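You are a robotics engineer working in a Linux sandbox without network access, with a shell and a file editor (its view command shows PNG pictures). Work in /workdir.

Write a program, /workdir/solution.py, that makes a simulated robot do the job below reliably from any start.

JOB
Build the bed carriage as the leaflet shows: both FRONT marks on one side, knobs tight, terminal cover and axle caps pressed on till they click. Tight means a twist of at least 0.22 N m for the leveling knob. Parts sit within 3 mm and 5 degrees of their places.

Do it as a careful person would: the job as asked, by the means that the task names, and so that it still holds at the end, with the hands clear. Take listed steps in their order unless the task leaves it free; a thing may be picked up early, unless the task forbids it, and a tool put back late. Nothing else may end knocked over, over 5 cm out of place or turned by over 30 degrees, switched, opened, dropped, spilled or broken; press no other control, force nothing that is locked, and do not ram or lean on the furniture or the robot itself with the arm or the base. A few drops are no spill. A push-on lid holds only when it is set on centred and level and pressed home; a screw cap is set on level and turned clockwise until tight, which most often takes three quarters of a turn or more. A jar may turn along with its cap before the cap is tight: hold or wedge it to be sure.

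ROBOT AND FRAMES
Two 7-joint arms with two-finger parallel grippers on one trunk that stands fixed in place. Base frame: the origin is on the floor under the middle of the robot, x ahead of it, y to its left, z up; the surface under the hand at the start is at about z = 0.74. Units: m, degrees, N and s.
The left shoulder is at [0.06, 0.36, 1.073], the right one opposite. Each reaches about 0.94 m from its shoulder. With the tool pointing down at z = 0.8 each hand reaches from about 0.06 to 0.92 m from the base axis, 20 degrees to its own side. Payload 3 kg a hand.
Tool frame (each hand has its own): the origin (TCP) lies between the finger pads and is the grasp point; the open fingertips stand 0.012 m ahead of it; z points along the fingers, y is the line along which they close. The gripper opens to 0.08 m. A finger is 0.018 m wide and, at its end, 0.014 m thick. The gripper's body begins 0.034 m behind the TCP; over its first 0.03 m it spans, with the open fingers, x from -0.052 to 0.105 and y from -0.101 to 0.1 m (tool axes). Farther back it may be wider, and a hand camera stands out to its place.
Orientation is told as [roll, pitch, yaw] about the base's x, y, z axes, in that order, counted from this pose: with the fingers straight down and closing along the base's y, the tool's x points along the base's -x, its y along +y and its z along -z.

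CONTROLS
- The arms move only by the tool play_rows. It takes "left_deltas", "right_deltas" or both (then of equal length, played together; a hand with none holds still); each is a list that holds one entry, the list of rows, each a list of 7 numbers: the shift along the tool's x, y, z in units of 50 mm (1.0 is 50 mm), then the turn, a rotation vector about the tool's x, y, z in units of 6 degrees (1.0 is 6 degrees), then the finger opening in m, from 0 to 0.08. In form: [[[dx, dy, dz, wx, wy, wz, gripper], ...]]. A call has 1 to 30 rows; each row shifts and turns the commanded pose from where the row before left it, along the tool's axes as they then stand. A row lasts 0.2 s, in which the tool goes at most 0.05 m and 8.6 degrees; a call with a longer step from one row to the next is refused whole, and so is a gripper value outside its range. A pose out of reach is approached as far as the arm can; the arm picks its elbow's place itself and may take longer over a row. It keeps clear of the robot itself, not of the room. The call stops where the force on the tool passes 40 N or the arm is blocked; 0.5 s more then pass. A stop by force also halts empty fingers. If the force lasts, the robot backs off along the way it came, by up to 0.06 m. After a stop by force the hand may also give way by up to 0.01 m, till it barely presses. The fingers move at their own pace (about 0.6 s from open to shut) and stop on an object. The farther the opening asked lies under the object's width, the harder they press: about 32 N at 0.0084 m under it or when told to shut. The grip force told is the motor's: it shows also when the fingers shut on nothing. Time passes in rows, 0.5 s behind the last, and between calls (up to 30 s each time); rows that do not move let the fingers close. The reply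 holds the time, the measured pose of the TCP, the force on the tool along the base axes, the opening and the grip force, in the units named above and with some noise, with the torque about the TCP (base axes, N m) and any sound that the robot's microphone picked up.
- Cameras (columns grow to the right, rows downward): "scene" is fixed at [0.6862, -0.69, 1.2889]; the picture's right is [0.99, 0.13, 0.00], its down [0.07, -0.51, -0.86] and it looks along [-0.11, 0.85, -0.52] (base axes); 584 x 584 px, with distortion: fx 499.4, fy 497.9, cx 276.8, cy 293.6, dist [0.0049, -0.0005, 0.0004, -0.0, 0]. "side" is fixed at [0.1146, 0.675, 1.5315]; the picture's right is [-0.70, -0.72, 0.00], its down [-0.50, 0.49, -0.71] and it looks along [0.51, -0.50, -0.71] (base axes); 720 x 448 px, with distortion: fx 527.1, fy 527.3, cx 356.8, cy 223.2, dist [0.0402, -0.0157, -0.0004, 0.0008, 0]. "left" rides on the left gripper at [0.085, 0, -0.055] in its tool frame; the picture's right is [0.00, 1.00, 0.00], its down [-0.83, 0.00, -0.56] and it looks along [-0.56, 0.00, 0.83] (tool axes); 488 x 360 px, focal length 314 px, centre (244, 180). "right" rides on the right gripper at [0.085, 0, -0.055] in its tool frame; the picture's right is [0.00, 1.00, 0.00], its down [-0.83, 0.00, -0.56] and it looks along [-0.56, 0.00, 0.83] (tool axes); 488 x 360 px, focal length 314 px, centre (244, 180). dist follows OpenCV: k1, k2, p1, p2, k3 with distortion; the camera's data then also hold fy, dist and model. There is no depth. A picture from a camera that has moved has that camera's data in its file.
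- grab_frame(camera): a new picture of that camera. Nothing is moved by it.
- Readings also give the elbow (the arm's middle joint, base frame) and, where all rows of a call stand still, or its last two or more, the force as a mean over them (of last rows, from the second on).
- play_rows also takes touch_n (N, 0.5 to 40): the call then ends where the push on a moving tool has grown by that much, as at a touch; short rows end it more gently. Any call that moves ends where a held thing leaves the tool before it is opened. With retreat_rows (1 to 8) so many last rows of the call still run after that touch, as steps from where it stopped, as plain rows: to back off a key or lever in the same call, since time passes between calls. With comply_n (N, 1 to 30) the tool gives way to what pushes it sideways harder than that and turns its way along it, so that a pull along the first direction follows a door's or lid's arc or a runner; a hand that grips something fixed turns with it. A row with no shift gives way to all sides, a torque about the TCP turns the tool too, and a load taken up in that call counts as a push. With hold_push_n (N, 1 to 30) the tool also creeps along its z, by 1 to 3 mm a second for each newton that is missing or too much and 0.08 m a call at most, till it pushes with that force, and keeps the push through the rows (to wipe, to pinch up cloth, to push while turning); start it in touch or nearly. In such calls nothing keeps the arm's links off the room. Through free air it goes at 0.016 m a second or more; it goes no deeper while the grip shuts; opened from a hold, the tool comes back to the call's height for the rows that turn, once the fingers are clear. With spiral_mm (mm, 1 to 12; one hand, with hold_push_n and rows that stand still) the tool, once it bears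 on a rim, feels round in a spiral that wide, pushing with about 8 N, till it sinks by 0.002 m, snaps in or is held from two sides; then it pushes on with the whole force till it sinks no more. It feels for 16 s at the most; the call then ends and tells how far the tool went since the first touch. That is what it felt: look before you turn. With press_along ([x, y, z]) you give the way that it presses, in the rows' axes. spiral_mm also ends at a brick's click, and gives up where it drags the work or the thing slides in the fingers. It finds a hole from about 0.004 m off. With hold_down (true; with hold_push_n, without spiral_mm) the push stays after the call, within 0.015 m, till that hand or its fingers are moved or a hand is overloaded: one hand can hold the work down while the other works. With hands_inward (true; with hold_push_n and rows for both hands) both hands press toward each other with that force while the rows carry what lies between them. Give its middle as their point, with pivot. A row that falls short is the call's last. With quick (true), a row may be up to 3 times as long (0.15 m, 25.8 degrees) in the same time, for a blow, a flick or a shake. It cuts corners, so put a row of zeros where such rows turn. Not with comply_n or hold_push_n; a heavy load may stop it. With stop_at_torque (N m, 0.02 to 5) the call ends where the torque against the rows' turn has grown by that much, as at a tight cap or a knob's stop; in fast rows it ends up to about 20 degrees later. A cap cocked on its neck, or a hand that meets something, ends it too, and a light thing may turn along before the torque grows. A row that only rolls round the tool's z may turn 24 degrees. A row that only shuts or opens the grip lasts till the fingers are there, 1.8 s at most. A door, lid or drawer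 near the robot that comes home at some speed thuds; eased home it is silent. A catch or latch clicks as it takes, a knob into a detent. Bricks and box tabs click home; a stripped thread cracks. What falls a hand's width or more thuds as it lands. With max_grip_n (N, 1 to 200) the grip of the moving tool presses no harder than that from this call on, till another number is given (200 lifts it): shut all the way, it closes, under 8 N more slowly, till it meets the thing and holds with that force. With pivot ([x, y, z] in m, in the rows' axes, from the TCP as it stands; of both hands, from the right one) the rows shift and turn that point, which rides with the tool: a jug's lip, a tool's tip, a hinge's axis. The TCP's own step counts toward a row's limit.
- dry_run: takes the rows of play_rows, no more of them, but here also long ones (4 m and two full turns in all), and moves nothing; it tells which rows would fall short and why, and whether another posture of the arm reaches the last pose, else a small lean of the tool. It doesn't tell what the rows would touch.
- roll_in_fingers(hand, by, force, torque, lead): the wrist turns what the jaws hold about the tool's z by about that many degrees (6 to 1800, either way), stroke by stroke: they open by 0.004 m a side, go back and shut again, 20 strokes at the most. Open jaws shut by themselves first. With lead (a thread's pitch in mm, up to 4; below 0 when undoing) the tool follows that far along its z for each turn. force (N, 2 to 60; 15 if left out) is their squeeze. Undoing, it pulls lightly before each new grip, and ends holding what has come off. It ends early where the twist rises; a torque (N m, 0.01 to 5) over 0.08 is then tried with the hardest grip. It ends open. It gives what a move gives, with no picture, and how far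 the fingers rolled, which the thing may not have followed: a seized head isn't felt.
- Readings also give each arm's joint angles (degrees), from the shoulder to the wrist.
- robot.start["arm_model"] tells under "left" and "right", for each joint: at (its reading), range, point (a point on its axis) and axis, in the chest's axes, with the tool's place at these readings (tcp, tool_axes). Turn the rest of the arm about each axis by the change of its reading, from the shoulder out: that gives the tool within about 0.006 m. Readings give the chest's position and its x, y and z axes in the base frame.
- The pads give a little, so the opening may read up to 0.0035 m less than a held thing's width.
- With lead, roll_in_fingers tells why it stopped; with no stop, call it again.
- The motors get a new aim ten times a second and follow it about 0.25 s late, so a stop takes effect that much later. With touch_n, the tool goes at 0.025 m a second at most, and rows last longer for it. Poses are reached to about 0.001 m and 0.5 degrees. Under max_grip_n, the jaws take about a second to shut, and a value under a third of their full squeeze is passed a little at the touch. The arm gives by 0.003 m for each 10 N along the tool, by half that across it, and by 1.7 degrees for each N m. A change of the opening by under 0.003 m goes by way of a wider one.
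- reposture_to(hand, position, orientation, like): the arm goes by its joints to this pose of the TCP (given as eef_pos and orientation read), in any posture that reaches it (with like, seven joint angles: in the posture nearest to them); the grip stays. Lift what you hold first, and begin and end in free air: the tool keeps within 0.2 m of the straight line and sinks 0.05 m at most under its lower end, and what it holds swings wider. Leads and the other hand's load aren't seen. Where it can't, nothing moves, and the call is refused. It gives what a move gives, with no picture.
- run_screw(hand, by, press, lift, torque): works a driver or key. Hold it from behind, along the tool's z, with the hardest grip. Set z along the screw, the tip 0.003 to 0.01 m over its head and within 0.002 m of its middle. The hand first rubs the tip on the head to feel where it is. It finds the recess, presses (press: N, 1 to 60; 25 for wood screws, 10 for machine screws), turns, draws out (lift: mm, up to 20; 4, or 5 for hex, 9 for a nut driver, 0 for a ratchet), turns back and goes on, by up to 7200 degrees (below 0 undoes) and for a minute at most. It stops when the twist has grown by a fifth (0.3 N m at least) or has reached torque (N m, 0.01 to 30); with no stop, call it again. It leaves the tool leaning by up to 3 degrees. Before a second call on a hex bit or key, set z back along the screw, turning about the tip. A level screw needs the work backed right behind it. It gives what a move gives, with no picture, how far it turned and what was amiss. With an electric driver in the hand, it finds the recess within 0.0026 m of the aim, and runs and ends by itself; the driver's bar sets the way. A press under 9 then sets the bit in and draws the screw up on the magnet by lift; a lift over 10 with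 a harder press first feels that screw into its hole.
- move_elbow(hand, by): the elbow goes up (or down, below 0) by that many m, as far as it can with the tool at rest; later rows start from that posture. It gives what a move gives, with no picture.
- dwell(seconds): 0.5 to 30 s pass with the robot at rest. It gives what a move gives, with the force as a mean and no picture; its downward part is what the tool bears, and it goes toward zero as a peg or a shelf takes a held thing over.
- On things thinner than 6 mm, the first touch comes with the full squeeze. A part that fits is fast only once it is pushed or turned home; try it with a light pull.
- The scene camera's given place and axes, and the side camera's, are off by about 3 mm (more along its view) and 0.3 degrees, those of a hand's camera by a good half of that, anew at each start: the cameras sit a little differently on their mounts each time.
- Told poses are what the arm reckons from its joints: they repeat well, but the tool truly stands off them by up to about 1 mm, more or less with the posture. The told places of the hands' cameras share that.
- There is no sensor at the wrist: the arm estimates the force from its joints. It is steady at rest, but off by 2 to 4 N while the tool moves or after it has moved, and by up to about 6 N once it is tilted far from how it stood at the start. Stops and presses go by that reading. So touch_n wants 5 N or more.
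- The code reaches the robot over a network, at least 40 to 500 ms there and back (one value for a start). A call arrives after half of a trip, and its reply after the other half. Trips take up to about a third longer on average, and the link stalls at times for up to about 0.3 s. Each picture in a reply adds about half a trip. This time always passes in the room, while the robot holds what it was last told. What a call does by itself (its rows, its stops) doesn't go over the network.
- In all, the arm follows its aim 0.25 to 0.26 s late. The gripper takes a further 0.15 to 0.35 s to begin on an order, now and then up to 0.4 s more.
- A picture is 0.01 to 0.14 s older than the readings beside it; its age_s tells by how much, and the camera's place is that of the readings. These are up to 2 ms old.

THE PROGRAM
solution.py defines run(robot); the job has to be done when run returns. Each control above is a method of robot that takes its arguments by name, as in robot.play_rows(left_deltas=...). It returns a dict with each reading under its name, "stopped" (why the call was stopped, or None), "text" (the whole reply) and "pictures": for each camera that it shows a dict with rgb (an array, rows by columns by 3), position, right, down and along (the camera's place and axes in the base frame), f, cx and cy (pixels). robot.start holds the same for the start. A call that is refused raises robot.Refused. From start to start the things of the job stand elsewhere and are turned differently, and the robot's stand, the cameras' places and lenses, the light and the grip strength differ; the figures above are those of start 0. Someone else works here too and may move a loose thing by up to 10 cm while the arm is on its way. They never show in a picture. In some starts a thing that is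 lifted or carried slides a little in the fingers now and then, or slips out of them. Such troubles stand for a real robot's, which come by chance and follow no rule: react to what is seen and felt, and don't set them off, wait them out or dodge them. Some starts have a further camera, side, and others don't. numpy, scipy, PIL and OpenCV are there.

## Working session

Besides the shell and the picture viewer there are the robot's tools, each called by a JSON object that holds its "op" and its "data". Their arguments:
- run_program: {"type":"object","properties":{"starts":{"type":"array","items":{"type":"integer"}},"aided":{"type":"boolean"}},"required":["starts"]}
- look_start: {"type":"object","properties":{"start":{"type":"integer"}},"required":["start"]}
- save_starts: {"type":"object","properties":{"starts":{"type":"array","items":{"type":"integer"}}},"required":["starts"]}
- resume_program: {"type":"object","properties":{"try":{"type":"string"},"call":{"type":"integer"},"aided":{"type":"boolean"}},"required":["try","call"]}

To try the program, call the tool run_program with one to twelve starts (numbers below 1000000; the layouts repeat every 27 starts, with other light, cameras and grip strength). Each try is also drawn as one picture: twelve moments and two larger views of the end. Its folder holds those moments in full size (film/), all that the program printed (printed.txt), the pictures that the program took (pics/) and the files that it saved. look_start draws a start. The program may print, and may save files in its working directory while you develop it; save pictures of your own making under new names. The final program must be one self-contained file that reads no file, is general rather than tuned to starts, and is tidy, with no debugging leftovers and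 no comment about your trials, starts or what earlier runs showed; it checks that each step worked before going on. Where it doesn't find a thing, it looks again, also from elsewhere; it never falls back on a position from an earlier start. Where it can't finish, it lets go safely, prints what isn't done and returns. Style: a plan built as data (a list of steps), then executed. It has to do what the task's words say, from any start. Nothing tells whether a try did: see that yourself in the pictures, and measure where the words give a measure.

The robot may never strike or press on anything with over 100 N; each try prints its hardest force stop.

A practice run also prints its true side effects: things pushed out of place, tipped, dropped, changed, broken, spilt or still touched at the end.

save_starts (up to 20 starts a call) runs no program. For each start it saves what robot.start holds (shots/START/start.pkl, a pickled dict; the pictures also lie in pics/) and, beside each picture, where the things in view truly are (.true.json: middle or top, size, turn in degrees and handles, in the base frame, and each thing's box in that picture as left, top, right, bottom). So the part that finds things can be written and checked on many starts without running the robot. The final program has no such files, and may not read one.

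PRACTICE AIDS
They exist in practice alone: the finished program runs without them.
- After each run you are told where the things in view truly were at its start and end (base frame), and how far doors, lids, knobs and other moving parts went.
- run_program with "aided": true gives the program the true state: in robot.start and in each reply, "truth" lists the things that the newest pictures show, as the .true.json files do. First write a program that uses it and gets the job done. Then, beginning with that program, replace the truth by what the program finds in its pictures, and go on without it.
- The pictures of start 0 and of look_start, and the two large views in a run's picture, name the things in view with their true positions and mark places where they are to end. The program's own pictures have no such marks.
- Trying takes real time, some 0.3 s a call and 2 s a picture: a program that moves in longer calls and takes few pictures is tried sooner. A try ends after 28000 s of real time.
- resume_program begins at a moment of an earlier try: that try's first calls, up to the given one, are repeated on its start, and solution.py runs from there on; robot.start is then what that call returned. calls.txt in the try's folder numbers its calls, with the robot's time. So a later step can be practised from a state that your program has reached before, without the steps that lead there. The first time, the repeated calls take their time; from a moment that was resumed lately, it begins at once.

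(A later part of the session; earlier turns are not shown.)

View /workdir/tmp/m_scene0.png

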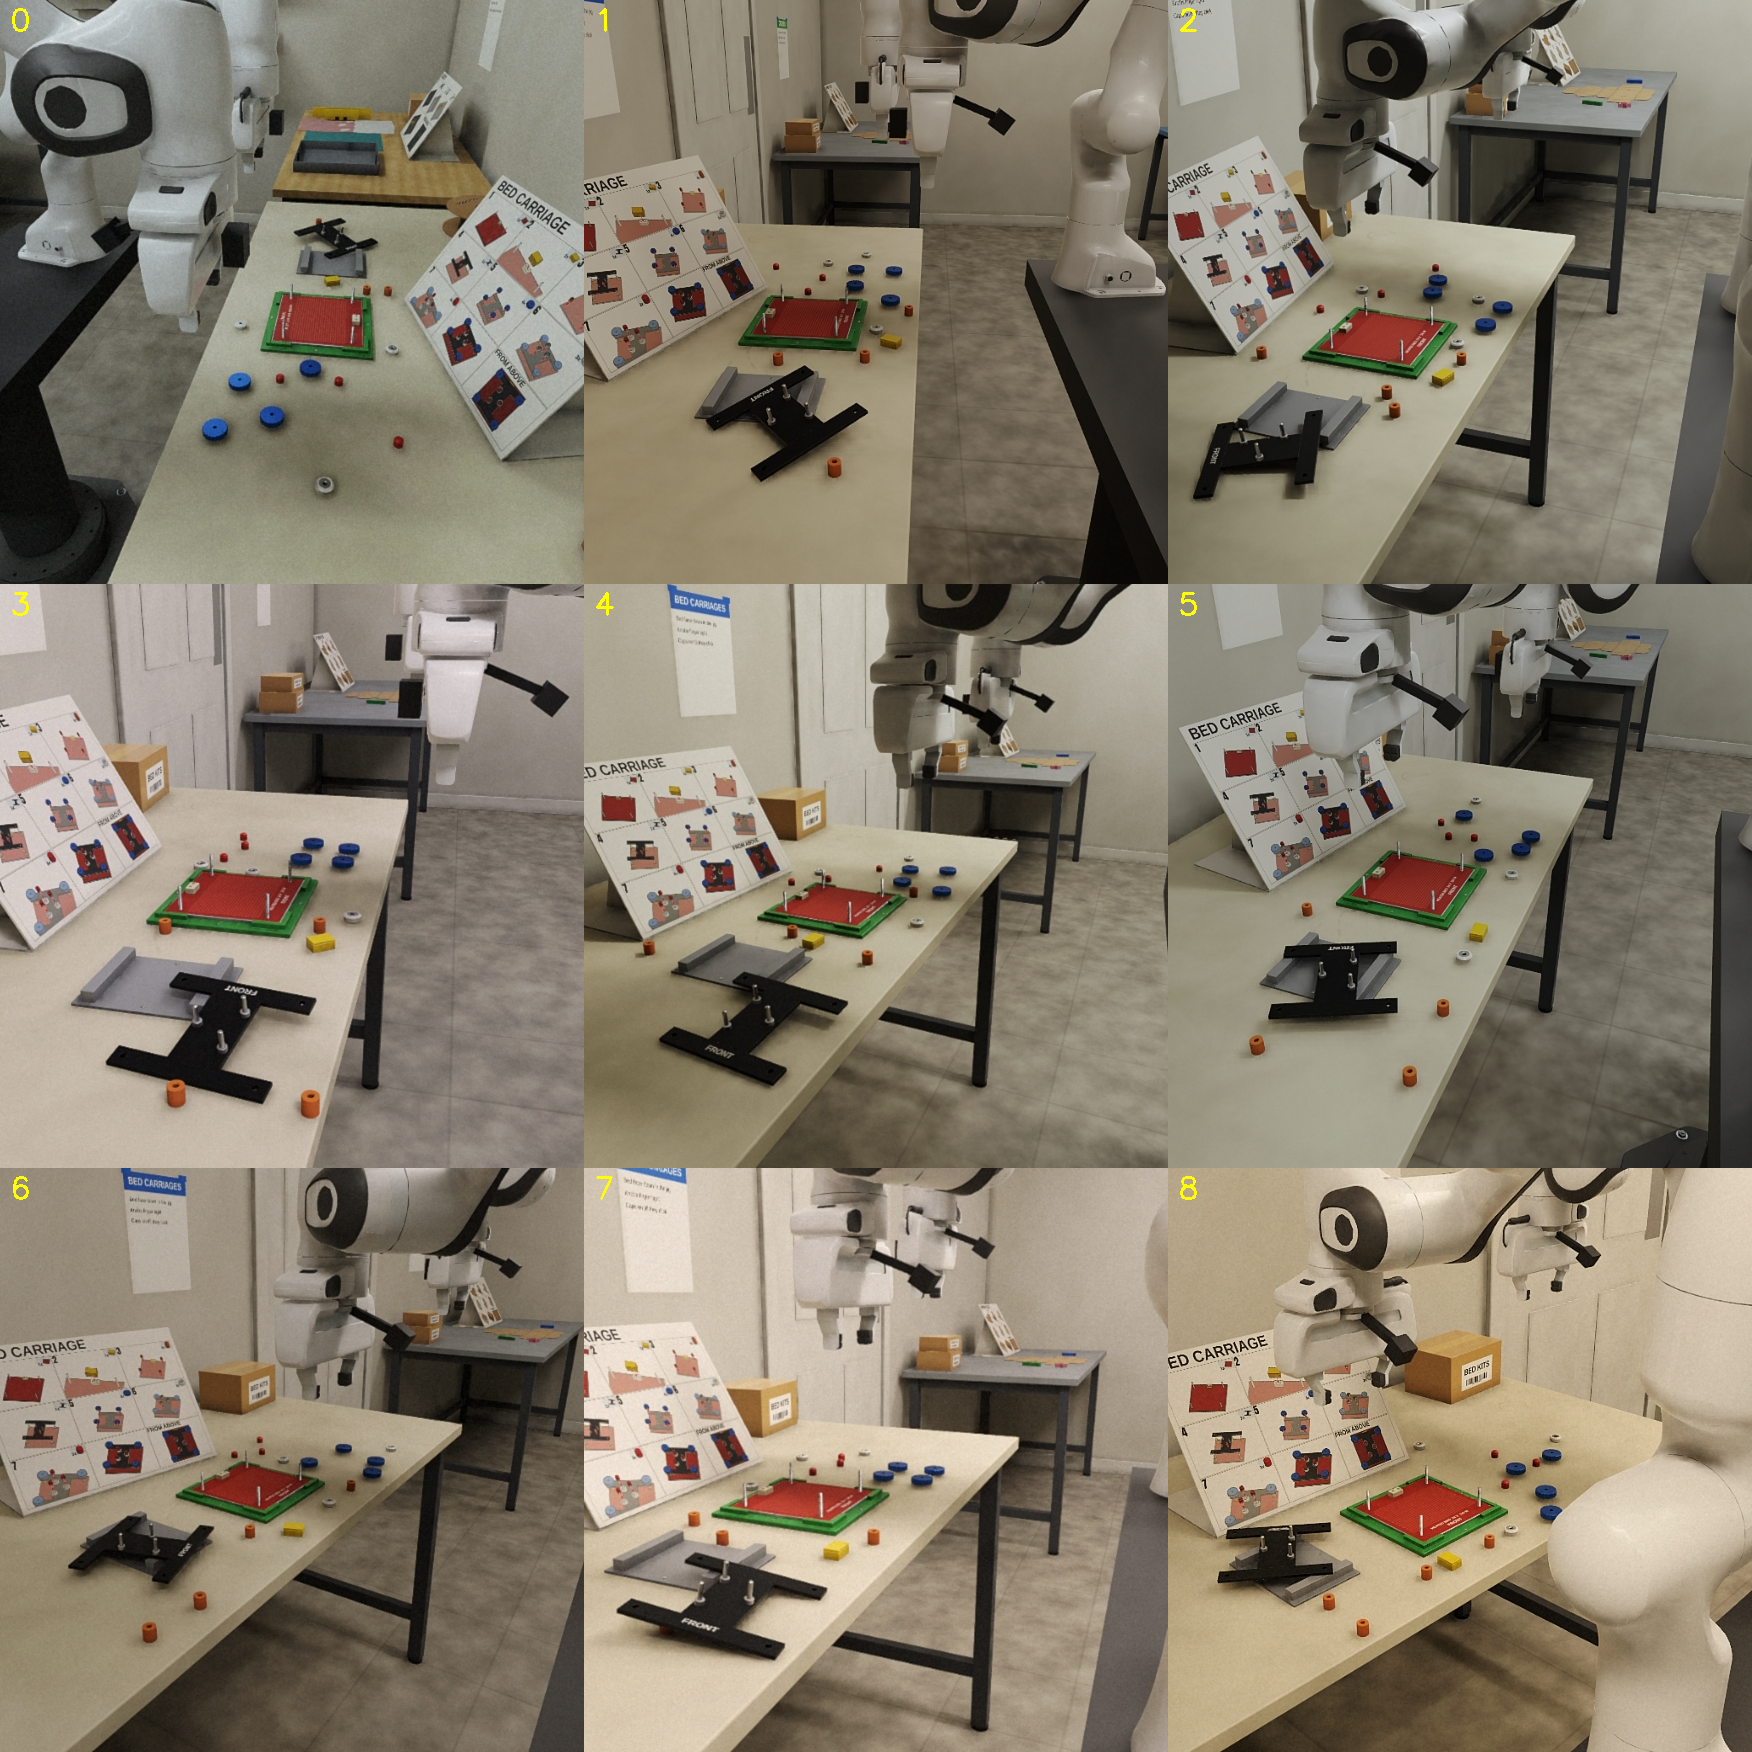

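```bash
cd /workdir; cat > tmp/tr.py <<'E'
import json,glob,numpy as np
for s in range(27):
    th={}
    for f in glob.glob(f'shots/{s}/pics/*.true.json'):
        for t in json.load(open(f))['things']:
            th[(t['name'],tuple(t['centre']))]=t
    print('start',s,len(th))
    for n in ['carriage plate','terminal cover','silicone spacer','leveling knob','guide wheel','axle cap']:
        L=[t for t in th.values() if t['name']==n]
        if n in('carriage plate','terminal cover'):
            print('  ',n[:8],[(t['centre'],t['yaw'],t['tilt'],t['foot_top_z']) for t in L])
        else:
            print('  ',n[:8],' '.join('(%.3f %.3f%s)'%(t['centre'][0],t['centre'][1], '' if t['tilt']==0 and abs(t['foot_top_z'][0]-0.74)<0.0015 else ' z%.3f t%d'%(t['foot_top_z'][0],t['tilt'])) for t in L))
    for t in th.values():
        if t['name'] not in ['carriage plate','terminal cover','silicone spacer','leveling knob','guide wheel','axle cap']: print('   OTHER',t)
E
python3 tmp/tr.py
```

```text
start 0 16
   carriage [([0.679, 0.487, 0.767], 43.0, 6, [0.744, 0.789])]
   terminal [([0.678, 0.271, 0.747], 21.0, 0, [0.74, 0.754])]
   silicone (0.753 0.239) (0.646 0.540) (0.797 0.241) (0.629 0.594)
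   leveling (0.542 -0.084) (0.527 -0.191) (0.653 -0.035) (0.605 -0.154)
   guide wh (0.794 0.039) (0.689 -0.263) (0.511 0.080)
   axle cap (0.605 -0.064) (0.702 -0.058) (0.789 -0.177)
start 1 16
   carriage [([0.579, 0.235, 0.77], 44.0, 11, [0.74, 0.799])]
   terminal [([0.455, -0.019, 0.747], -24.0, 0, [0.74, 0.754])]
   silicone (0.628 0.064) (0.493 0.041) (0.430 -0.146) (0.500 0.317)
   leveling (0.467 -0.194) (0.469 -0.362) (0.544 -0.265) (0.553 -0.363)
   guide wh (0.623 -0.408) (0.484 -0.068) (0.542 -0.475)
   axle cap (0.620 -0.310) (0.636 -0.228) (0.736 -0.369)
start 2 16
   carriage [([0.676, 0.372, 0.764], 113.0, 7, [0.74, 0.788])]
   terminal [([0.52, 0.099, 0.747], -108.0, 0, [0.74, 0.754])]
   silicone (0.511 0.036) (0.825 0.124) (0.552 0.216) (0.583 0.173)
   leveling (0.504 -0.178) (0.659 -0.261) (0.512 -0.097) (0.648 -0.199)
   guide wh (0.558 -0.205) (0.537 -0.019) (0.784 -0.175)
   axle cap (0.818 -0.066) (0.740 -0.168) (0.689 -0.328)
start 3 16
   carriage [([0.681, 0.255, 0.765], -8.0, 8, [0.74, 0.79])]
   terminal [([0.617, 0.026, 0.747], -143.0, 0, [0.74, 0.754])]
   silicone (0.825 0.027) (0.627 -0.021) (0.569 0.337) (0.685 0.350)
   leveling (0.635 -0.275) (0.635 -0.345) (0.705 -0.275) (0.701 -0.362)
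   guide wh (0.860 -0.215) (0.590 -0.066) (0.768 -0.202)
   axle cap (0.835 -0.260) (0.818 -0.330) (0.835 -0.380)
start 4 16
   carriage [([0.612, 0.445, 0.764], 176.0, 7, [0.74, 0.787])]
   terminal [([0.67, 0.21, 0.747], 84.0, 0, [0.74, 0.754])]
   silicone (0.568 0.233) (0.607 -0.067) (0.716 0.196) (0.879 0.338)
   leveling (0.561 -0.096) (0.590 -0.230) (0.651 -0.118) (0.666 -0.206)
   guide wh (0.841 -0.118) (0.704 -0.298) (0.551 0.068)
   axle cap (0.857 -0.031) (0.801 -0.082) (0.733 -0.192)
start 5 16
   carriage [([0.649, 0.342, 0.772], 26.0, 0, [0.758, 0.787])]
   terminal [([0.511, 0.154, 0.747], 93.0, 0, [0.74, 0.754])]
   silicone (0.499 0.335) (0.789 0.198) (0.493 0.454) (0.683 0.477)
   leveling (0.523 -0.135) (0.519 -0.197) (0.582 -0.086) (0.678 -0.244)
   guide wh (0.512 0.218) (0.514 -0.038) (0.683 -0.336)
   axle cap (0.675 -0.143) (0.624 -0.155) (0.713 -0.198)
start 6 16
   carriage [([0.695, 0.194, 0.772], -72.0, 0, [0.758, 0.787])]
   terminal [([0.556, 0.012, 0.747], 23.0, 0, [0.74, 0.754])]
   silicone (0.609 0.058) (0.559 -0.194) (0.559 0.324) (0.551 0.244)
   leveling (0.553 -0.276) (0.574 -0.341) (0.687 -0.260) (0.668 -0.379)
   guide wh (0.560 -0.112) (0.583 -0.445) (0.745 -0.251)
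   axle cap (0.850 -0.220) (0.863 -0.334) (0.812 -0.269)
start 7 16
   carriage [([0.509, 0.302, 0.767], -172.0, 9, [0.74, 0.794])]
   terminal [([0.48, 0.12, 0.747], -90.0, 0, [0.74, 0.754])]
   silicone (0.631 0.144) (0.712 0.096) (0.545 0.357) (0.454 0.063)
   leveling (0.485 -0.225) (0.485 -0.295) (0.555 -0.225) (0.555 -0.295)
   guide wh (0.661 -0.389) (0.736 -0.087) (0.757 -0.302)
   axle cap (0.685 -0.210) (0.667 -0.287) (0.685 -0.330)
start 8 16
   carriage [([0.708, 0.319, 0.772], 52.0, 0, [0.758, 0.787])]
   terminal [([0.519, 0.147, 0.747], -1.0, 0, [0.74, 0.754])]
   silicone (0.512 0.064) (0.483 0.347) (0.519 0.195) (0.562 0.340)
   leveling (0.501 -0.078) (0.643 -0.268) (0.555 -0.134) (0.653 -0.172)
   guide wh (0.693 -0.346) (0.514 0.009) (0.864 -0.129)
   axle cap (0.628 -0.112) (0.646 -0.224) (0.729 -0.201)
start 9 16
   carriage [([0.746, 0.3, 0.769], -59.0, 8, [0.74, 0.797])]
   terminal [([0.716, 0.113, 0.747], 176.0, 0, [0.74, 0.754])]
   silicone (0.797 0.101) (0.604 0.043) (0.650 0.165) (0.643 0.018)
   leveling (0.602 -0.138) (0.641 -0.271) (0.717 -0.216) (0.760 -0.287)
   guide wh (0.859 -0.402) (0.613 -0.064) (0.595 -0.361)
   axle cap (0.904 -0.194) (0.863 -0.229) (0.892 -0.302)
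start 10 16
   carriage [([0.66, 0.49, 0.754], 76.0, 0, [0.74, 0.769])]
   terminal [([0.582, 0.178, 0.747], 10.0, 0, [0.74, 0.754])]
   silicone (0.826 0.231) (0.693 0.201) (0.736 0.197) (0.649 0.189)
   leveling (0.570 -0.063) (0.595 -0.194) (0.579 -0.136) (0.701 -0.187)
   guide wh (0.707 -0.297) (0.758 -0.267) (0.742 -0.111)
   axle cap (0.845 -0.017) (0.670 -0.123) (0.852 -0.216)
start 11 16
   carriage [([0.75, 0.445, 0.758], 101.0, 2, [0.74, 0.776])]
   terminal [([0.561, 0.226, 0.747], -94.0, 0, [0.74, 0.754])]
   silicone (0.591 0.483) (0.566 0.448) (0.623 0.287) (0.570 0.372)
   leveling (0.578 -0.035) (0.582 -0.157) (0.646 -0.048) (0.741 -0.134)
   guide wh (0.857 -0.023) (0.666 -0.257) (0.821 -0.175)
   axle cap (0.851 0.027) (0.796 -0.102) (0.800 -0.061)
start 12 16
   carriage [([0.808, 0.242, 0.772], 110.0, 0, [0.758, 0.787])]
   terminal [([0.673, 0.055, 0.747], -151.0, 0, [0.74, 0.754])]
   silicone (0.662 0.165) (0.664 0.236) (0.790 0.378) (0.673 0.309)
   leveling (0.701 -0.128) (0.785 -0.311) (0.695 -0.202) (0.762 -0.233)
   guide wh (0.648 -0.033) (0.626 -0.126) (0.754 -0.178)
   axle cap (0.862 -0.155) (0.872 -0.194) (0.811 -0.192)
start 13 16
   carriage [([0.616, 0.351, 0.766], -91.0, 9, [0.74, 0.793])]
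   terminal [([0.605, 0.187, 0.747], 22.0, 0, [0.74, 0.754])]
   silicone (0.633 0.489) (0.701 0.197) (0.793 0.174) (0.656 0.232)
   leveling (0.552 -0.081) (0.593 -0.162) (0.668 -0.123) (0.668 -0.223)
   guide wh (0.744 -0.095) (0.653 -0.318) (0.828 -0.207)
   axle cap (0.798 -0.119) (0.796 -0.076) (0.745 -0.177)
start 14 16
   carriage [([0.646, 0.406, 0.772], -38.0, 0, [0.758, 0.787])]
   terminal [([0.457, 0.094, 0.747], 157.0, 0, [0.74, 0.754])]
   silicone (0.555 0.504) (0.464 0.194) (0.516 0.603) (0.690 0.502)
   leveling (0.454 -0.064) (0.528 -0.200) (0.539 -0.053) (0.560 -0.117)
   guide wh (0.668 0.267) (0.753 -0.104) (0.636 -0.211)
   axle cap (0.783 -0.011) (0.683 -0.118) (0.806 -0.162)
start 15 16
   carriage [([0.742, 0.284, 0.772], -106.0, 0, [0.758, 0.787])]
   terminal [([0.687, 0.214, 0.747], 69.0, 0, [0.74, 0.754])]
   silicone (0.650 -0.073) (0.698 0.433) (0.633 0.266) (0.810 0.430)
   leveling (0.600 -0.032) (0.640 -0.139) (0.718 -0.124) (0.774 -0.245)
   guide wh (0.672 -0.269) (0.600 0.111) (0.782 -0.109)
   axle cap (0.779 -0.069) (0.834 -0.094) (0.825 -0.140)
start 16 16
   carriage [([0.691, 0.355, 0.768], 159.0, 10, [0.74, 0.795])]
   terminal [([0.7, 0.152, 0.747], -179.0, 0, [0.74, 0.754])]
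   silicone (0.607 -0.016) (0.629 0.035) (0.579 0.048) (0.776 0.501)
   leveling (0.643 -0.172) (0.619 -0.289) (0.701 -0.160) (0.763 -0.277)
   guide wh (0.584 -0.102) (0.841 -0.393) (0.781 -0.134)
   axle cap (0.891 -0.079) (0.859 -0.150) (0.824 -0.241)
start 17 16
   carriage [([0.711, 0.368, 0.77], 91.0, 9, [0.744, 0.796])]
   terminal [([0.539, 0.365, 0.747], 67.0, 0, [0.74, 0.754])]
   silicone (0.616 0.601) (0.508 0.247) (0.487 0.366) (0.507 0.164)
   leveling (0.533 -0.040) (0.664 -0.084) (0.597 -0.083) (0.512 -0.148)
   guide wh (0.768 -0.036) (0.804 0.083) (0.527 0.082)
   axle cap (0.610 -0.038) (0.808 -0.122) (0.726 -0.065)
start 18 16
   carriage [([0.742, 0.282, 0.772], 10.0, 0, [0.758, 0.787])]
   terminal [([0.503, 0.213, 0.747], -80.0, 0, [0.74, 0.754])]
   silicone (0.500 0.136) (0.773 0.168) (0.578 0.524) (0.530 0.408)
   leveling (0.495 -0.045) (0.511 -0.100) (0.632 -0.108) (0.554 -0.223)
   guide wh (0.615 0.214) (0.817 -0.172) (0.776 -0.220)
   axle cap (0.769 -0.139) (0.651 -0.220) (0.648 -0.170)
start 19 16
   carriage [([0.658, 0.321, 0.772], 73.0, 0, [0.758, 0.787])]
   terminal [([0.489, 0.114, 0.747], -96.0, 0, [0.74, 0.754])]
   silicone (0.565 0.122) (0.650 0.360) (0.740 0.060) (0.631 0.412)
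   leveling (0.468 -0.155) (0.497 -0.255) (0.595 -0.231) (0.603 -0.340)
   guide wh (0.702 -0.160) (0.647 -0.177) (0.747 -0.239)
   axle cap (0.653 -0.238) (0.702 -0.269) (0.665 -0.371)
start 20 16
   carriage [([0.721, 0.51, 0.754], 167.0, 0, [0.74, 0.769])]
   terminal [([0.627, -0.024, 0.747], 9.0, 0, [0.74, 0.754])]
   silicone (0.617 0.269) (0.656 0.390) (0.630 0.445) (0.839 0.170)
   leveling (0.650 -0.128) (0.631 -0.294) (0.784 -0.224) (0.704 -0.213)
   guide wh (0.716 -0.296) (0.581 -0.107) (0.796 -0.287)
   axle cap (0.837 -0.140) (0.740 -0.141) (0.804 -0.177)
start 21 16
   carriage [([0.626, 0.215, 0.771], -69.0, 3, [0.752, 0.79])]
   terminal [([0.563, 0.148, 0.747], -72.0, 0, [0.74, 0.754])]
   silicone (0.570 -0.013) (0.881 0.140) (0.549 0.025) (0.798 0.178)
   leveling (0.561 -0.114) (0.582 -0.250) (0.689 -0.171) (0.657 -0.246)
   guide wh (0.719 -0.286) (0.847 -0.232) (0.735 -0.225)
   axle cap (0.876 -0.133) (0.796 -0.188) (0.783 -0.225)
start 22 16
   carriage [([0.577, 0.35, 0.765], -62.0, 6, [0.74, 0.789])]
   terminal [([0.476, 0.066, 0.747], 90.0, 0, [0.74, 0.754])]
   silicone (0.519 0.104) (0.515 0.424) (0.450 0.168) (0.441 0.427)
   leveling (0.472 -0.134) (0.483 -0.250) (0.609 -0.239) (0.584 -0.345)
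   guide wh (0.768 -0.226) (0.778 -0.157) (0.771 -0.296)
   axle cap (0.653 -0.232) (0.544 -0.184) (0.756 -0.357)
start 23 16
   carriage [([0.555, 0.267, 0.772], -133.0, 0, [0.758, 0.787])]
   terminal [([0.504, 0.22, 0.747], -1.0, 0, [0.74, 0.754])]
   silicone (0.545 0.467) (0.467 0.057) (0.536 0.518) (0.478 0.286)
   leveling (0.496 -0.112) (0.478 -0.239) (0.602 -0.138) (0.609 -0.203)
   guide wh (0.770 0.052) (0.750 -0.074) (0.737 -0.230)
   axle cap (0.733 -0.128) (0.693 -0.154) (0.672 -0.217)
start 24 16
   carriage [([0.573, 0.18, 0.768], 119.0, 8, [0.74, 0.796])]
   terminal [([0.503, 0.078, 0.747], 6.0, 0, [0.74, 0.754])]
   silicone (0.727 0.030) (0.596 0.050) (0.540 0.018) (0.538 0.361)
   leveling (0.514 -0.252) (0.667 -0.369) (0.586 -0.267) (0.683 -0.297)
   guide wh (0.803 -0.392) (0.640 -0.451) (0.796 -0.214)
   axle cap (0.759 -0.263) (0.702 -0.234) (0.752 -0.340)
start 25 16
   carriage [([0.618, 0.217, 0.765], -23.0, 8, [0.74, 0.79])]
   terminal [([0.465, -0.066, 0.747], 114.0, 0, [0.74, 0.754])]
   silicone (0.691 0.041) (0.605 0.072) (0.465 0.082) (0.648 0.067)
   leveling (0.490 -0.263) (0.476 -0.358) (0.598 -0.280) (0.534 -0.344)
   guide wh (0.519 -0.471) (0.460 -0.122) (0.777 -0.299)
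   axle cap (0.565 -0.225) (0.770 -0.227) (0.597 -0.336)
start 26 16
   carriage [([0.728, 0.135, 0.772], -19.0, 8, [0.744, 0.799])]
   terminal [([0.617, -0.001, 0.747], -80.0, 0, [0.74, 0.754])]
   silicone (0.780 0.260) (0.658 0.090) (0.674 0.357) (0.649 0.311)
   leveling (0.763 -0.259) (0.646 -0.380) (0.701 -0.253) (0.757 -0.360)
   guide wh (0.902 -0.220) (0.622 -0.151) (0.632 -0.304)
   axle cap (0.888 -0.176) (0.858 -0.238) (0.865 -0.332)
```

View /workdir/tmp/m_left1.png

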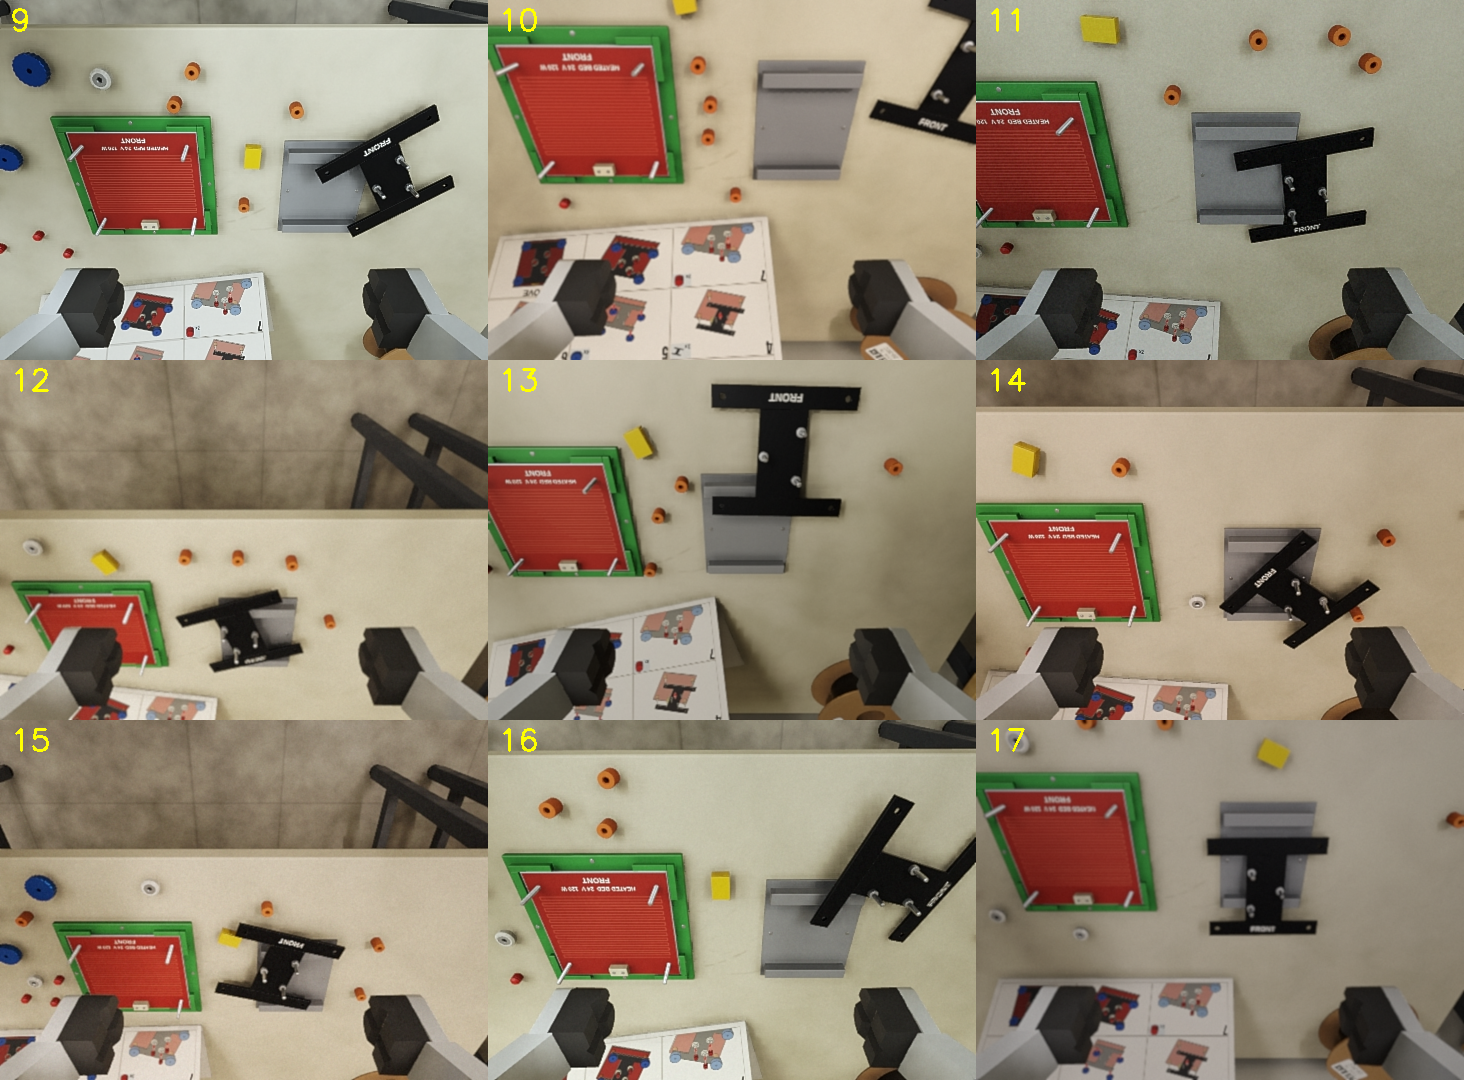

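```bash
cd /workdir; mkdir -p dev; cat > dev/base0.py <<'E'
import numpy as np, cv2, pickle
from scipy.spatial.transform import Rotation as Rot
DOWN=np.diag([-1.,1.,-1.])
def rpy(r=0,p=0,y=0): return Rot.from_euler('xyz',[r,p,y],degrees=True).as_matrix()@DOWN
class Arm:
    def __init__(s,robot,hand):
        s.robot=robot; s.hand=hand; s.take(robot.start); s.grip=0.08
    def take(s,r):
        s.r=r; s.p=np.array(r[s.hand+'_eef_pos']); s.R=rpy(*r[s.hand+'_orientation']); return r
    def rows(s,p,R,step=0.04,turn=8.0,grip=None):
        if grip is not None: s.grip=grip
        rv=Rot.from_matrix(s.R.T@R).as_rotvec()
        n=max(1,int(np.ceil(max(np.linalg.norm(p-s.p)/step,np.degrees(np.linalg.norm(rv))/turn))))
        out=[];Rc=s.R
        for i in range(n):
            out.append(list(Rc.T@(p-s.p)/n/0.05)+list(np.degrees(rv)/n/6)+[s.grip])
            Rc=Rc@Rot.from_rotvec(rv/n).as_matrix()
        return [[float(x) for x in r] for r in out]
    def play(s,rows,**k):
        for i in range(0,len(rows),30):
            r=s.take(s.robot.play_rows(**{s.hand+'_deltas':[rows[i:i+30]]},**k))
            if r['stopped']: print('STOP',r['stopped']);break
        return r
    def go(s,p,R=None,step=0.04,grip=None,**k):
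        p=np.array(p,float); R=s.R if R is None else R
        r=s.play(s.rows(p,R,step,grip=grip),**k)
        print(s.hand,'go',p.round(4),'err mm',((s.p-p)*1000).round(1),'deg',np.degrees(Rot.from_matrix(s.R@R.T).as_rotvec()).round(2),'F',r[s.hand+'_ft_force'],'t',r['t'],list(r.get('pictures',{})))
        return r
    def look(s,name=None):
        r=s.robot.grab_frame(camera=s.hand)
        pic=r['pictures'][s.hand]
        if name: pickle.dump(r,open(name+'.pkl','wb'))
        return pic
E
cat dev/base0.py - > solution.py <<'E'
def run(robot):
    L=Arm(robot,'left'); R=Arm(robot,'right')
    R.go([0.5,-0.42,1.05],rpy())
    print(R.r['text'])
    for i,(y,z,x) in enumerate([(0.05,0.98,0.72),(0.14,0.98,0.80),(-0.02,0.98,0.80),(0.14,0.88,0.76),(-0.02,0.88,0.76)]):
        L.go([x,y,z],rpy(0,-30,0)); L.look(f'leaf{i}')
    print(L.r['text'])
    L.go([0.66,0.1,0.90],rpy()); r=robot.grab_frame(camera='left'); print(r['text'],list(r))
    L.go([0.66,0.1,0.83],rpy()); L.look('bed1')
    L.go([0.72,0.1,0.81],rpy()); L.look('bed2')
    L.go([0.68,0.1,0.90],rpy(0,30,0)); L.look('bed3')
    L.go([0.70,0.27,0.80],rpy()); L.look('cover')
    L.go([0.70,0.49,0.86],rpy()); L.look('plate')
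    L.go([0.70,0.49,0.82],rpy()); L.look('plate2')
    L.go([0.60,0.4,0.95],rpy())
    R.go([0.66,-0.05,0.79],rpy()); R.look('knob')
    R.go([0.70,-0.26,0.78],rpy()); R.look('wheel')
E
```

```text
(no output)
```

{"op": "run_program", "data": {"starts": [0], "aided": true}}

```text
start 0: the program ran to its end; ended at 38 s after 30 calls; force stops 0; side effects: none; picture: runs/003_start0/film.png
truly, at the start (base frame, m): silicone spacer middle [0.753, 0.239, 0.749], turned 87.0 degrees; silicone spacer middle [0.646, 0.54, 0.749], turned 80.0 degrees; silicone spacer middle [0.797, 0.241, 0.749], turned -135.0 degrees; silicone spacer middle [0.629, 0.594, 0.749], turned 165.0 degrees; carriage plate middle [0.679, 0.487, 0.767], turned 43.0 degrees; guide wheel middle [0.794, 0.039, 0.745], turned -63.0 degrees; guide wheel middle [0.689, -0.263, 0.745], turned 87.0 degrees; guide wheel middle [0.511, 0.08, 0.745], turned 117.0 degrees; terminal cover middle [0.678, 0.271, 0.747], turned 21.0 degrees; leveling knob middle [0.542, -0.084, 0.747], turned -101.0 degrees; leveling knob middle [0.527, -0.191, 0.747], turned -110.0 degrees; leveling knob middle [0.653, -0.035, 0.747], turned 169.0 degrees; leveling knob middle [0.605, -0.154, 0.747], turned -169.0 degrees; axle cap middle [0.605, -0.064, 0.747], turned -61.0 degrees; axle cap middle [0.702, -0.058, 0.747], turned -74.0 degrees; axle cap middle [0.789, -0.177, 0.747], turned -118.0 degrees
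truly, at the end (base frame, m): silicone spacer middle [0.753, 0.239, 0.749], turned 87.0 degrees; silicone spacer middle [0.646, 0.54, 0.749], turned 80.0 degrees; silicone spacer middle [0.797, 0.241, 0.749], turned -135.0 degrees; silicone spacer middle [0.629, 0.594, 0.749], turned 165.0 degrees; carriage plate middle [0.679, 0.487, 0.767], turned 43.0 degrees; guide wheel middle [0.794, 0.039, 0.745], turned -63.0 degrees; guide wheel middle [0.689, -0.263, 0.745], turned 87.0 degrees; guide wheel middle [0.511, 0.08, 0.745], turned 117.0 degrees; terminal cover middle [0.678, 0.271, 0.747], turned 21.0 degrees; leveling knob middle [0.542, -0.084, 0.747], turned -101.0 degrees; leveling knob middle [0.527, -0.191, 0.747], turned -110.0 degrees; leveling knob middle [0.653, -0.035, 0.747], turned 169.0 degrees; leveling knob middle [0.605, -0.154, 0.747], turned -169.0 degrees; axle cap middle [0.605, -0.064, 0.747], turned -61.0 degrees; axle cap middle [0.702, -0.058, 0.747], turned -74.0 degrees; axle cap middle [0.789, -0.177, 0.747], turned -118.0 degrees
a turn about the tool's z of: [130.0, -240.0]
chest position: [-0.0, 0.0, 1.073]
chest axes: [[1.0, -0.0001, 0.0], [0.0001, 1.0, -0.0001], [0.0, 0.0001, 1.0]]
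left go [0.72 0.05 0.98] err mm [-0.2 -0.1 -0.1] deg [ 0.09  0.3  -0.15] F [-1.9, -0.5, 0.6] t 4.0 []
left go [0.8  0.14 0.98] err mm [-0.3  0.3  0.4] deg [-0.35 -0.2   0.2 ] F [-2.3, -1.9, 0.9] t 6.3 []
left go [ 0.8  -0.02  0.98] err mm [-0.2  1.4 -0.4] deg [ 0.43 -0.2  -0.05] F [-1.3, 0.0, 0.5] t 8.8 []
left go [0.76 0.14 0.88] err mm [-0.1 -2.4 -0.8] deg [ 0.09 -0.   -0.15] F [-0.9, -1.8, -1.1] t 11.2 []
left go [ 0.76 -0.02  0.88] err mm [0.7 0.9 0.9] deg [-0.26  0.2   0.15] F [-0.5, -0.9, 0.4] t 13.4 []
t: 13.4
left_eef_pos: [0.7607, -0.0191, 0.8809]
left_orientation: [-0.3, -29.8, 0.3]
left_ft_force: [-0.5, -0.9, 0.4]
left_ft_torque: [-0.04, 0.09, 0.28]
left_opening: 0.08
left_grasp_force: 0.0
left_joint angles: [31.5, 47.7, -3.3, 83.6, -28.8, 25.2, 53.7]
left_elbow: [0.309, 0.213, 1.225]
right_eef_pos: [0.5002, -0.4197, 1.0496]
right_orientation: [-0.1, 0.1, 0.2]
right_ft_force: [0.4, -0.5, 0.4]
right_ft_torque: [0.18, 0.05, -0.04]
right_opening: 0.08
right_grasp_force: 0.0
right_joint angles: [-0.5, -16.4, -7.0, 139.7, -2.4, 56.7, -6.1]
right_elbow: [0.0488, -0.3701, 1.3991]
left joints allow a turn about the tool's z of: [280.0, -110.0]
chest position: [-0.0, 0.0002, 1.073]
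chest axes: [[1.0, -0.0001, 0.0], [0.0001, 1.0, -0.0003], [0.0, 0.0003, 1.0]]
left go [0.66 0.1  0.9 ] err mm [-0.1 -0.1 -0.3] deg [ 0.  -0.2  0.1] F [-0.4, 0.0, -0.3] t 15.8 []
taken ['stopped', 'text', 'taken', 'truth', 'pictures']
left go [0.66 0.1  0.83] err mm [-0.1 -0.3  0. ] deg [ 0.1 -0.1  0. ] F [-1.2, -0.2, -0.2] t 17.8 []
left go [0.72 0.1  0.81] err mm [-0.3  0.4 -0.6] deg [0.  0.5 0. ] F [-0.4, -0.3, -0.4] t 19.6 []
left go [0.68 0.1  0.9 ] err mm [-0.5  0.  -0.8] deg [ 0.  -0.5  0. ] F [-0.7, -1.8, -0.6] t 22.0 []
left go [0.7  0.27 0.8 ] err mm [ 0.4 -0.4  0.9] deg [ 0.   0.1 -0.1] F [-1.1, -1.1, 0.0] t 24.6 []
left go [0.7  0.49 0.86] err mm [ 0.5 -0.7 -0.1] deg [-0.1  0.  -0.2] F [-2.2, -1.7, -0.2] t 27.2 []
left go [0.7  0.49 0.82] err mm [-0.2  0.7 -0.8] deg [-0.   0.1  0.3] F [-0.4, -0.1, -0.2] t 29.0 []
left go [0.6  0.4  0.95] err mm [-0.6 -0.2 -0.3] deg [0.1 0.  0. ] F [-1.0, -1.2, 0.5] t 31.6 []
right go [ 0.66 -0.05  0.79] err mm [ 2.4 -0.4 -0.2] deg [-0.2  0.  -0.1] F [1.3, -0.4, 0.1] t 34.9 []
right go [ 0.7  -0.26  0.78] err mm [-0.6 -0.1  0.1] deg [ 0.1 -0.1  0.1] F [0.4, 0.2, 0.7] t 37.5 []
```

```bash
cd /workdir; ls runs/003_start0 runs/003_start0/pics; head -40 runs/003_start0/calls.txt | cut -c1-200; cat > dev/mont.py <<'E'
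import sys,cv2,numpy as np,pickle
def load(f):
    if f.endswith('.pkl'):
        r=pickle.load(open(f,'rb')); 
        p=list(r['pictures'].values())[0] if 'pictures' in r else r
        return p['rgb'][:,:,::-1].copy()
    return cv2.imread(f)
out,cols,scale,rot=sys.argv[1],int(sys.argv[2]),float(sys.argv[3]),int(sys.argv[4])
ims=[]
for f in sys.argv[5:]:
    im=load(f)
    if rot: im=im[::-1,::-1]
    im=cv2.resize(im,None,fx=scale,fy=scale,interpolation=cv2.INTER_CUBIC if scale>1 else cv2.INTER_AREA)
    cv2.putText(im,f.split('/')[-1][:-4],(4,14),0,0.45,(0,255,255),1)
    ims.append(im)
h=max(i.shape[0] for i in ims);w=max(i.shape[1] for i in ims)
ims=[cv2.copyMakeBorder(i,0,h-i.shape[0],0,w-i.shape[1],0) for i in ims]
while len(ims)%cols: ims.append(np.zeros_like(ims[0]))
cv2.imwrite(out,np.vstack([np.hstack(ims[i:i+cols]) for i in range(0,len(ims),cols)]))
E
python3 dev/mont.py tmp/a.png 2 2 1 runs/003_start0/leaf[1234].pkl
```

```text
runs/003_start0:
bed1.pkl
bed2.pkl
bed3.pkl
calls.txt
cover.pkl
film
film.png
knob.pkl
leaf0.pkl
leaf1.pkl
leaf2.pkl
leaf3.pkl
leaf4.pkl
pics
plate.pkl
plate2.pkl
printed.txt
solution.py
wheel.pkl

runs/003_start0/pics:
000_left.json
000_left.png
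000_right.json
000_right.png
000_scene.json
000_scene.png
000_side.json
000_side.png
003_left.json
003_left.png
006_left.json
006_left.png
008_left.json
008_left.png
010_left.json
010_left.png
013_left.json
013_left.png
015_left.json
015_left.png
018_left.json
018_left.png
020_left.json
020_left.png
022_left.json
022_left.png
025_left.json
025_left.png
027_left.json
027_left.png
029_left.json
029_left.png
033_right.json
033_right.png
036_right.json
036_right.png
1 1.7 s play_rows
2 4.0 s play_rows
3 4.4 s grab_frame
4 6.3 s play_rows
5 6.7 s grab_frame
6 8.8 s play_rows
7 9.1 s grab_frame
8 11.2 s play_rows
9 11.6 s grab_frame
10 13.4 s play_rows
11 13.8 s grab_frame
12 15.8 s play_rows
13 16.1 s grab_frame
14 17.8 s play_rows
15 18.1 s grab_frame
16 19.6 s play_rows
17 20.0 s grab_frame
18 22.0 s play_rows
19 22.4 s grab_frame
20 24.6 s play_rows
21 25.0 s grab_frame
22 27.2 s play_rows
23 27.6 s grab_frame
24 29.0 s play_rows
25 29.4 s grab_frame
26 31.6 s play_rows
27 34.9 s play_rows
28 35.3 s grab_frame
29 37.5 s play_rows
30 37.9 s grab_frame
```

View /workdir/tmp/a.png

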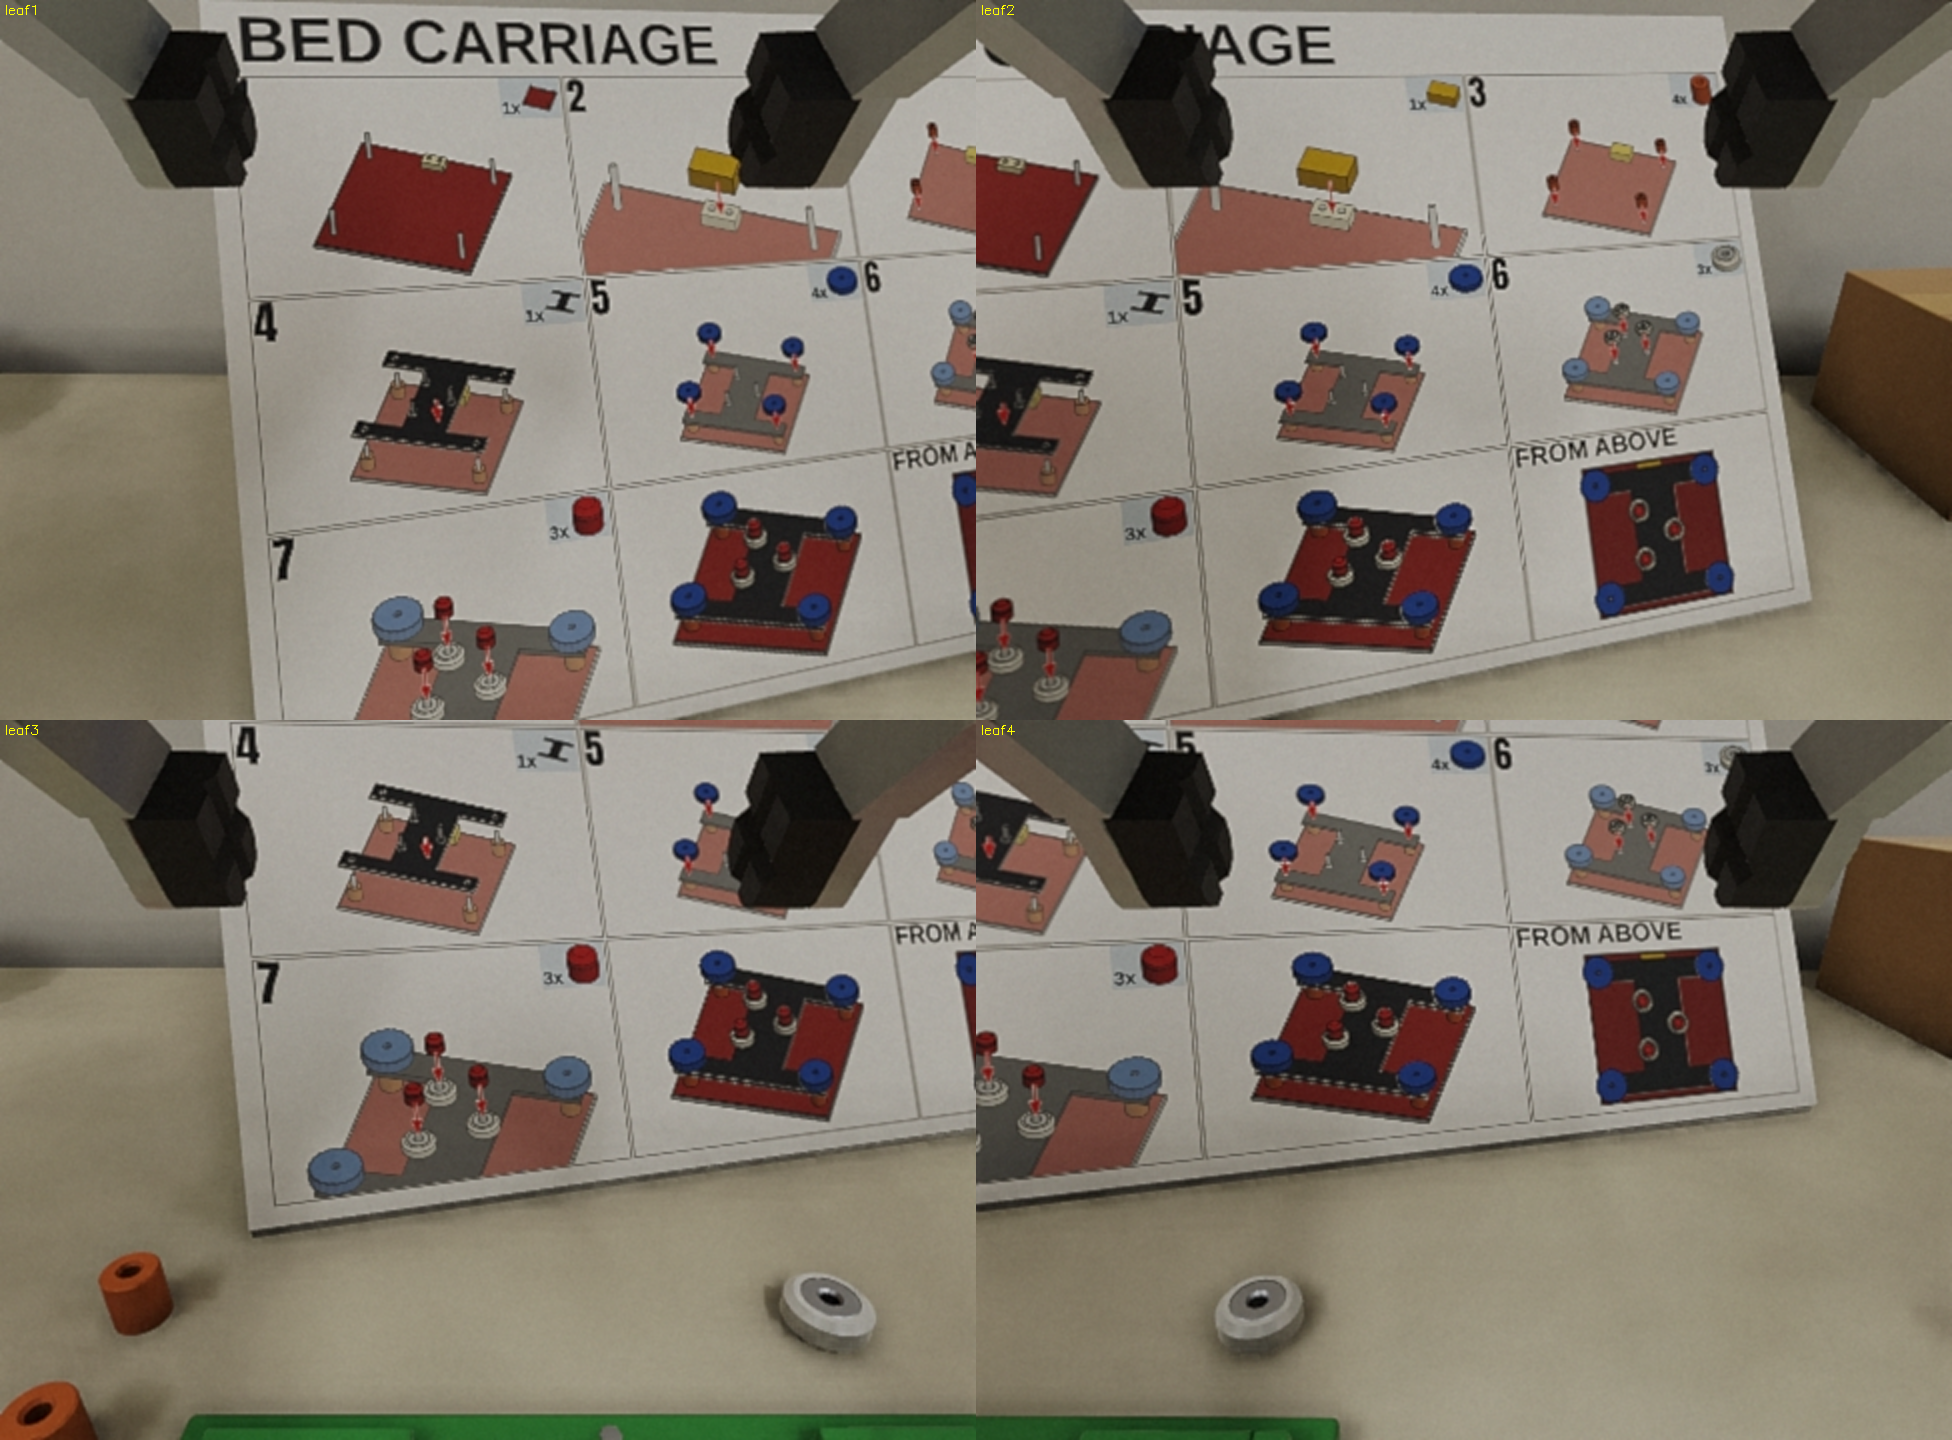

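```bash
cd /workdir; python3 dev/mont.py tmp/a.png 2 2 0 runs/003_start0/{bed1,bed2,bed3,cover}.pkl;  python3 dev/mont.py tmp/b.png 2 2 0 runs/003_start0/{plate,plate2,knob,wheel}.pkl
```

```text
(no output)
```

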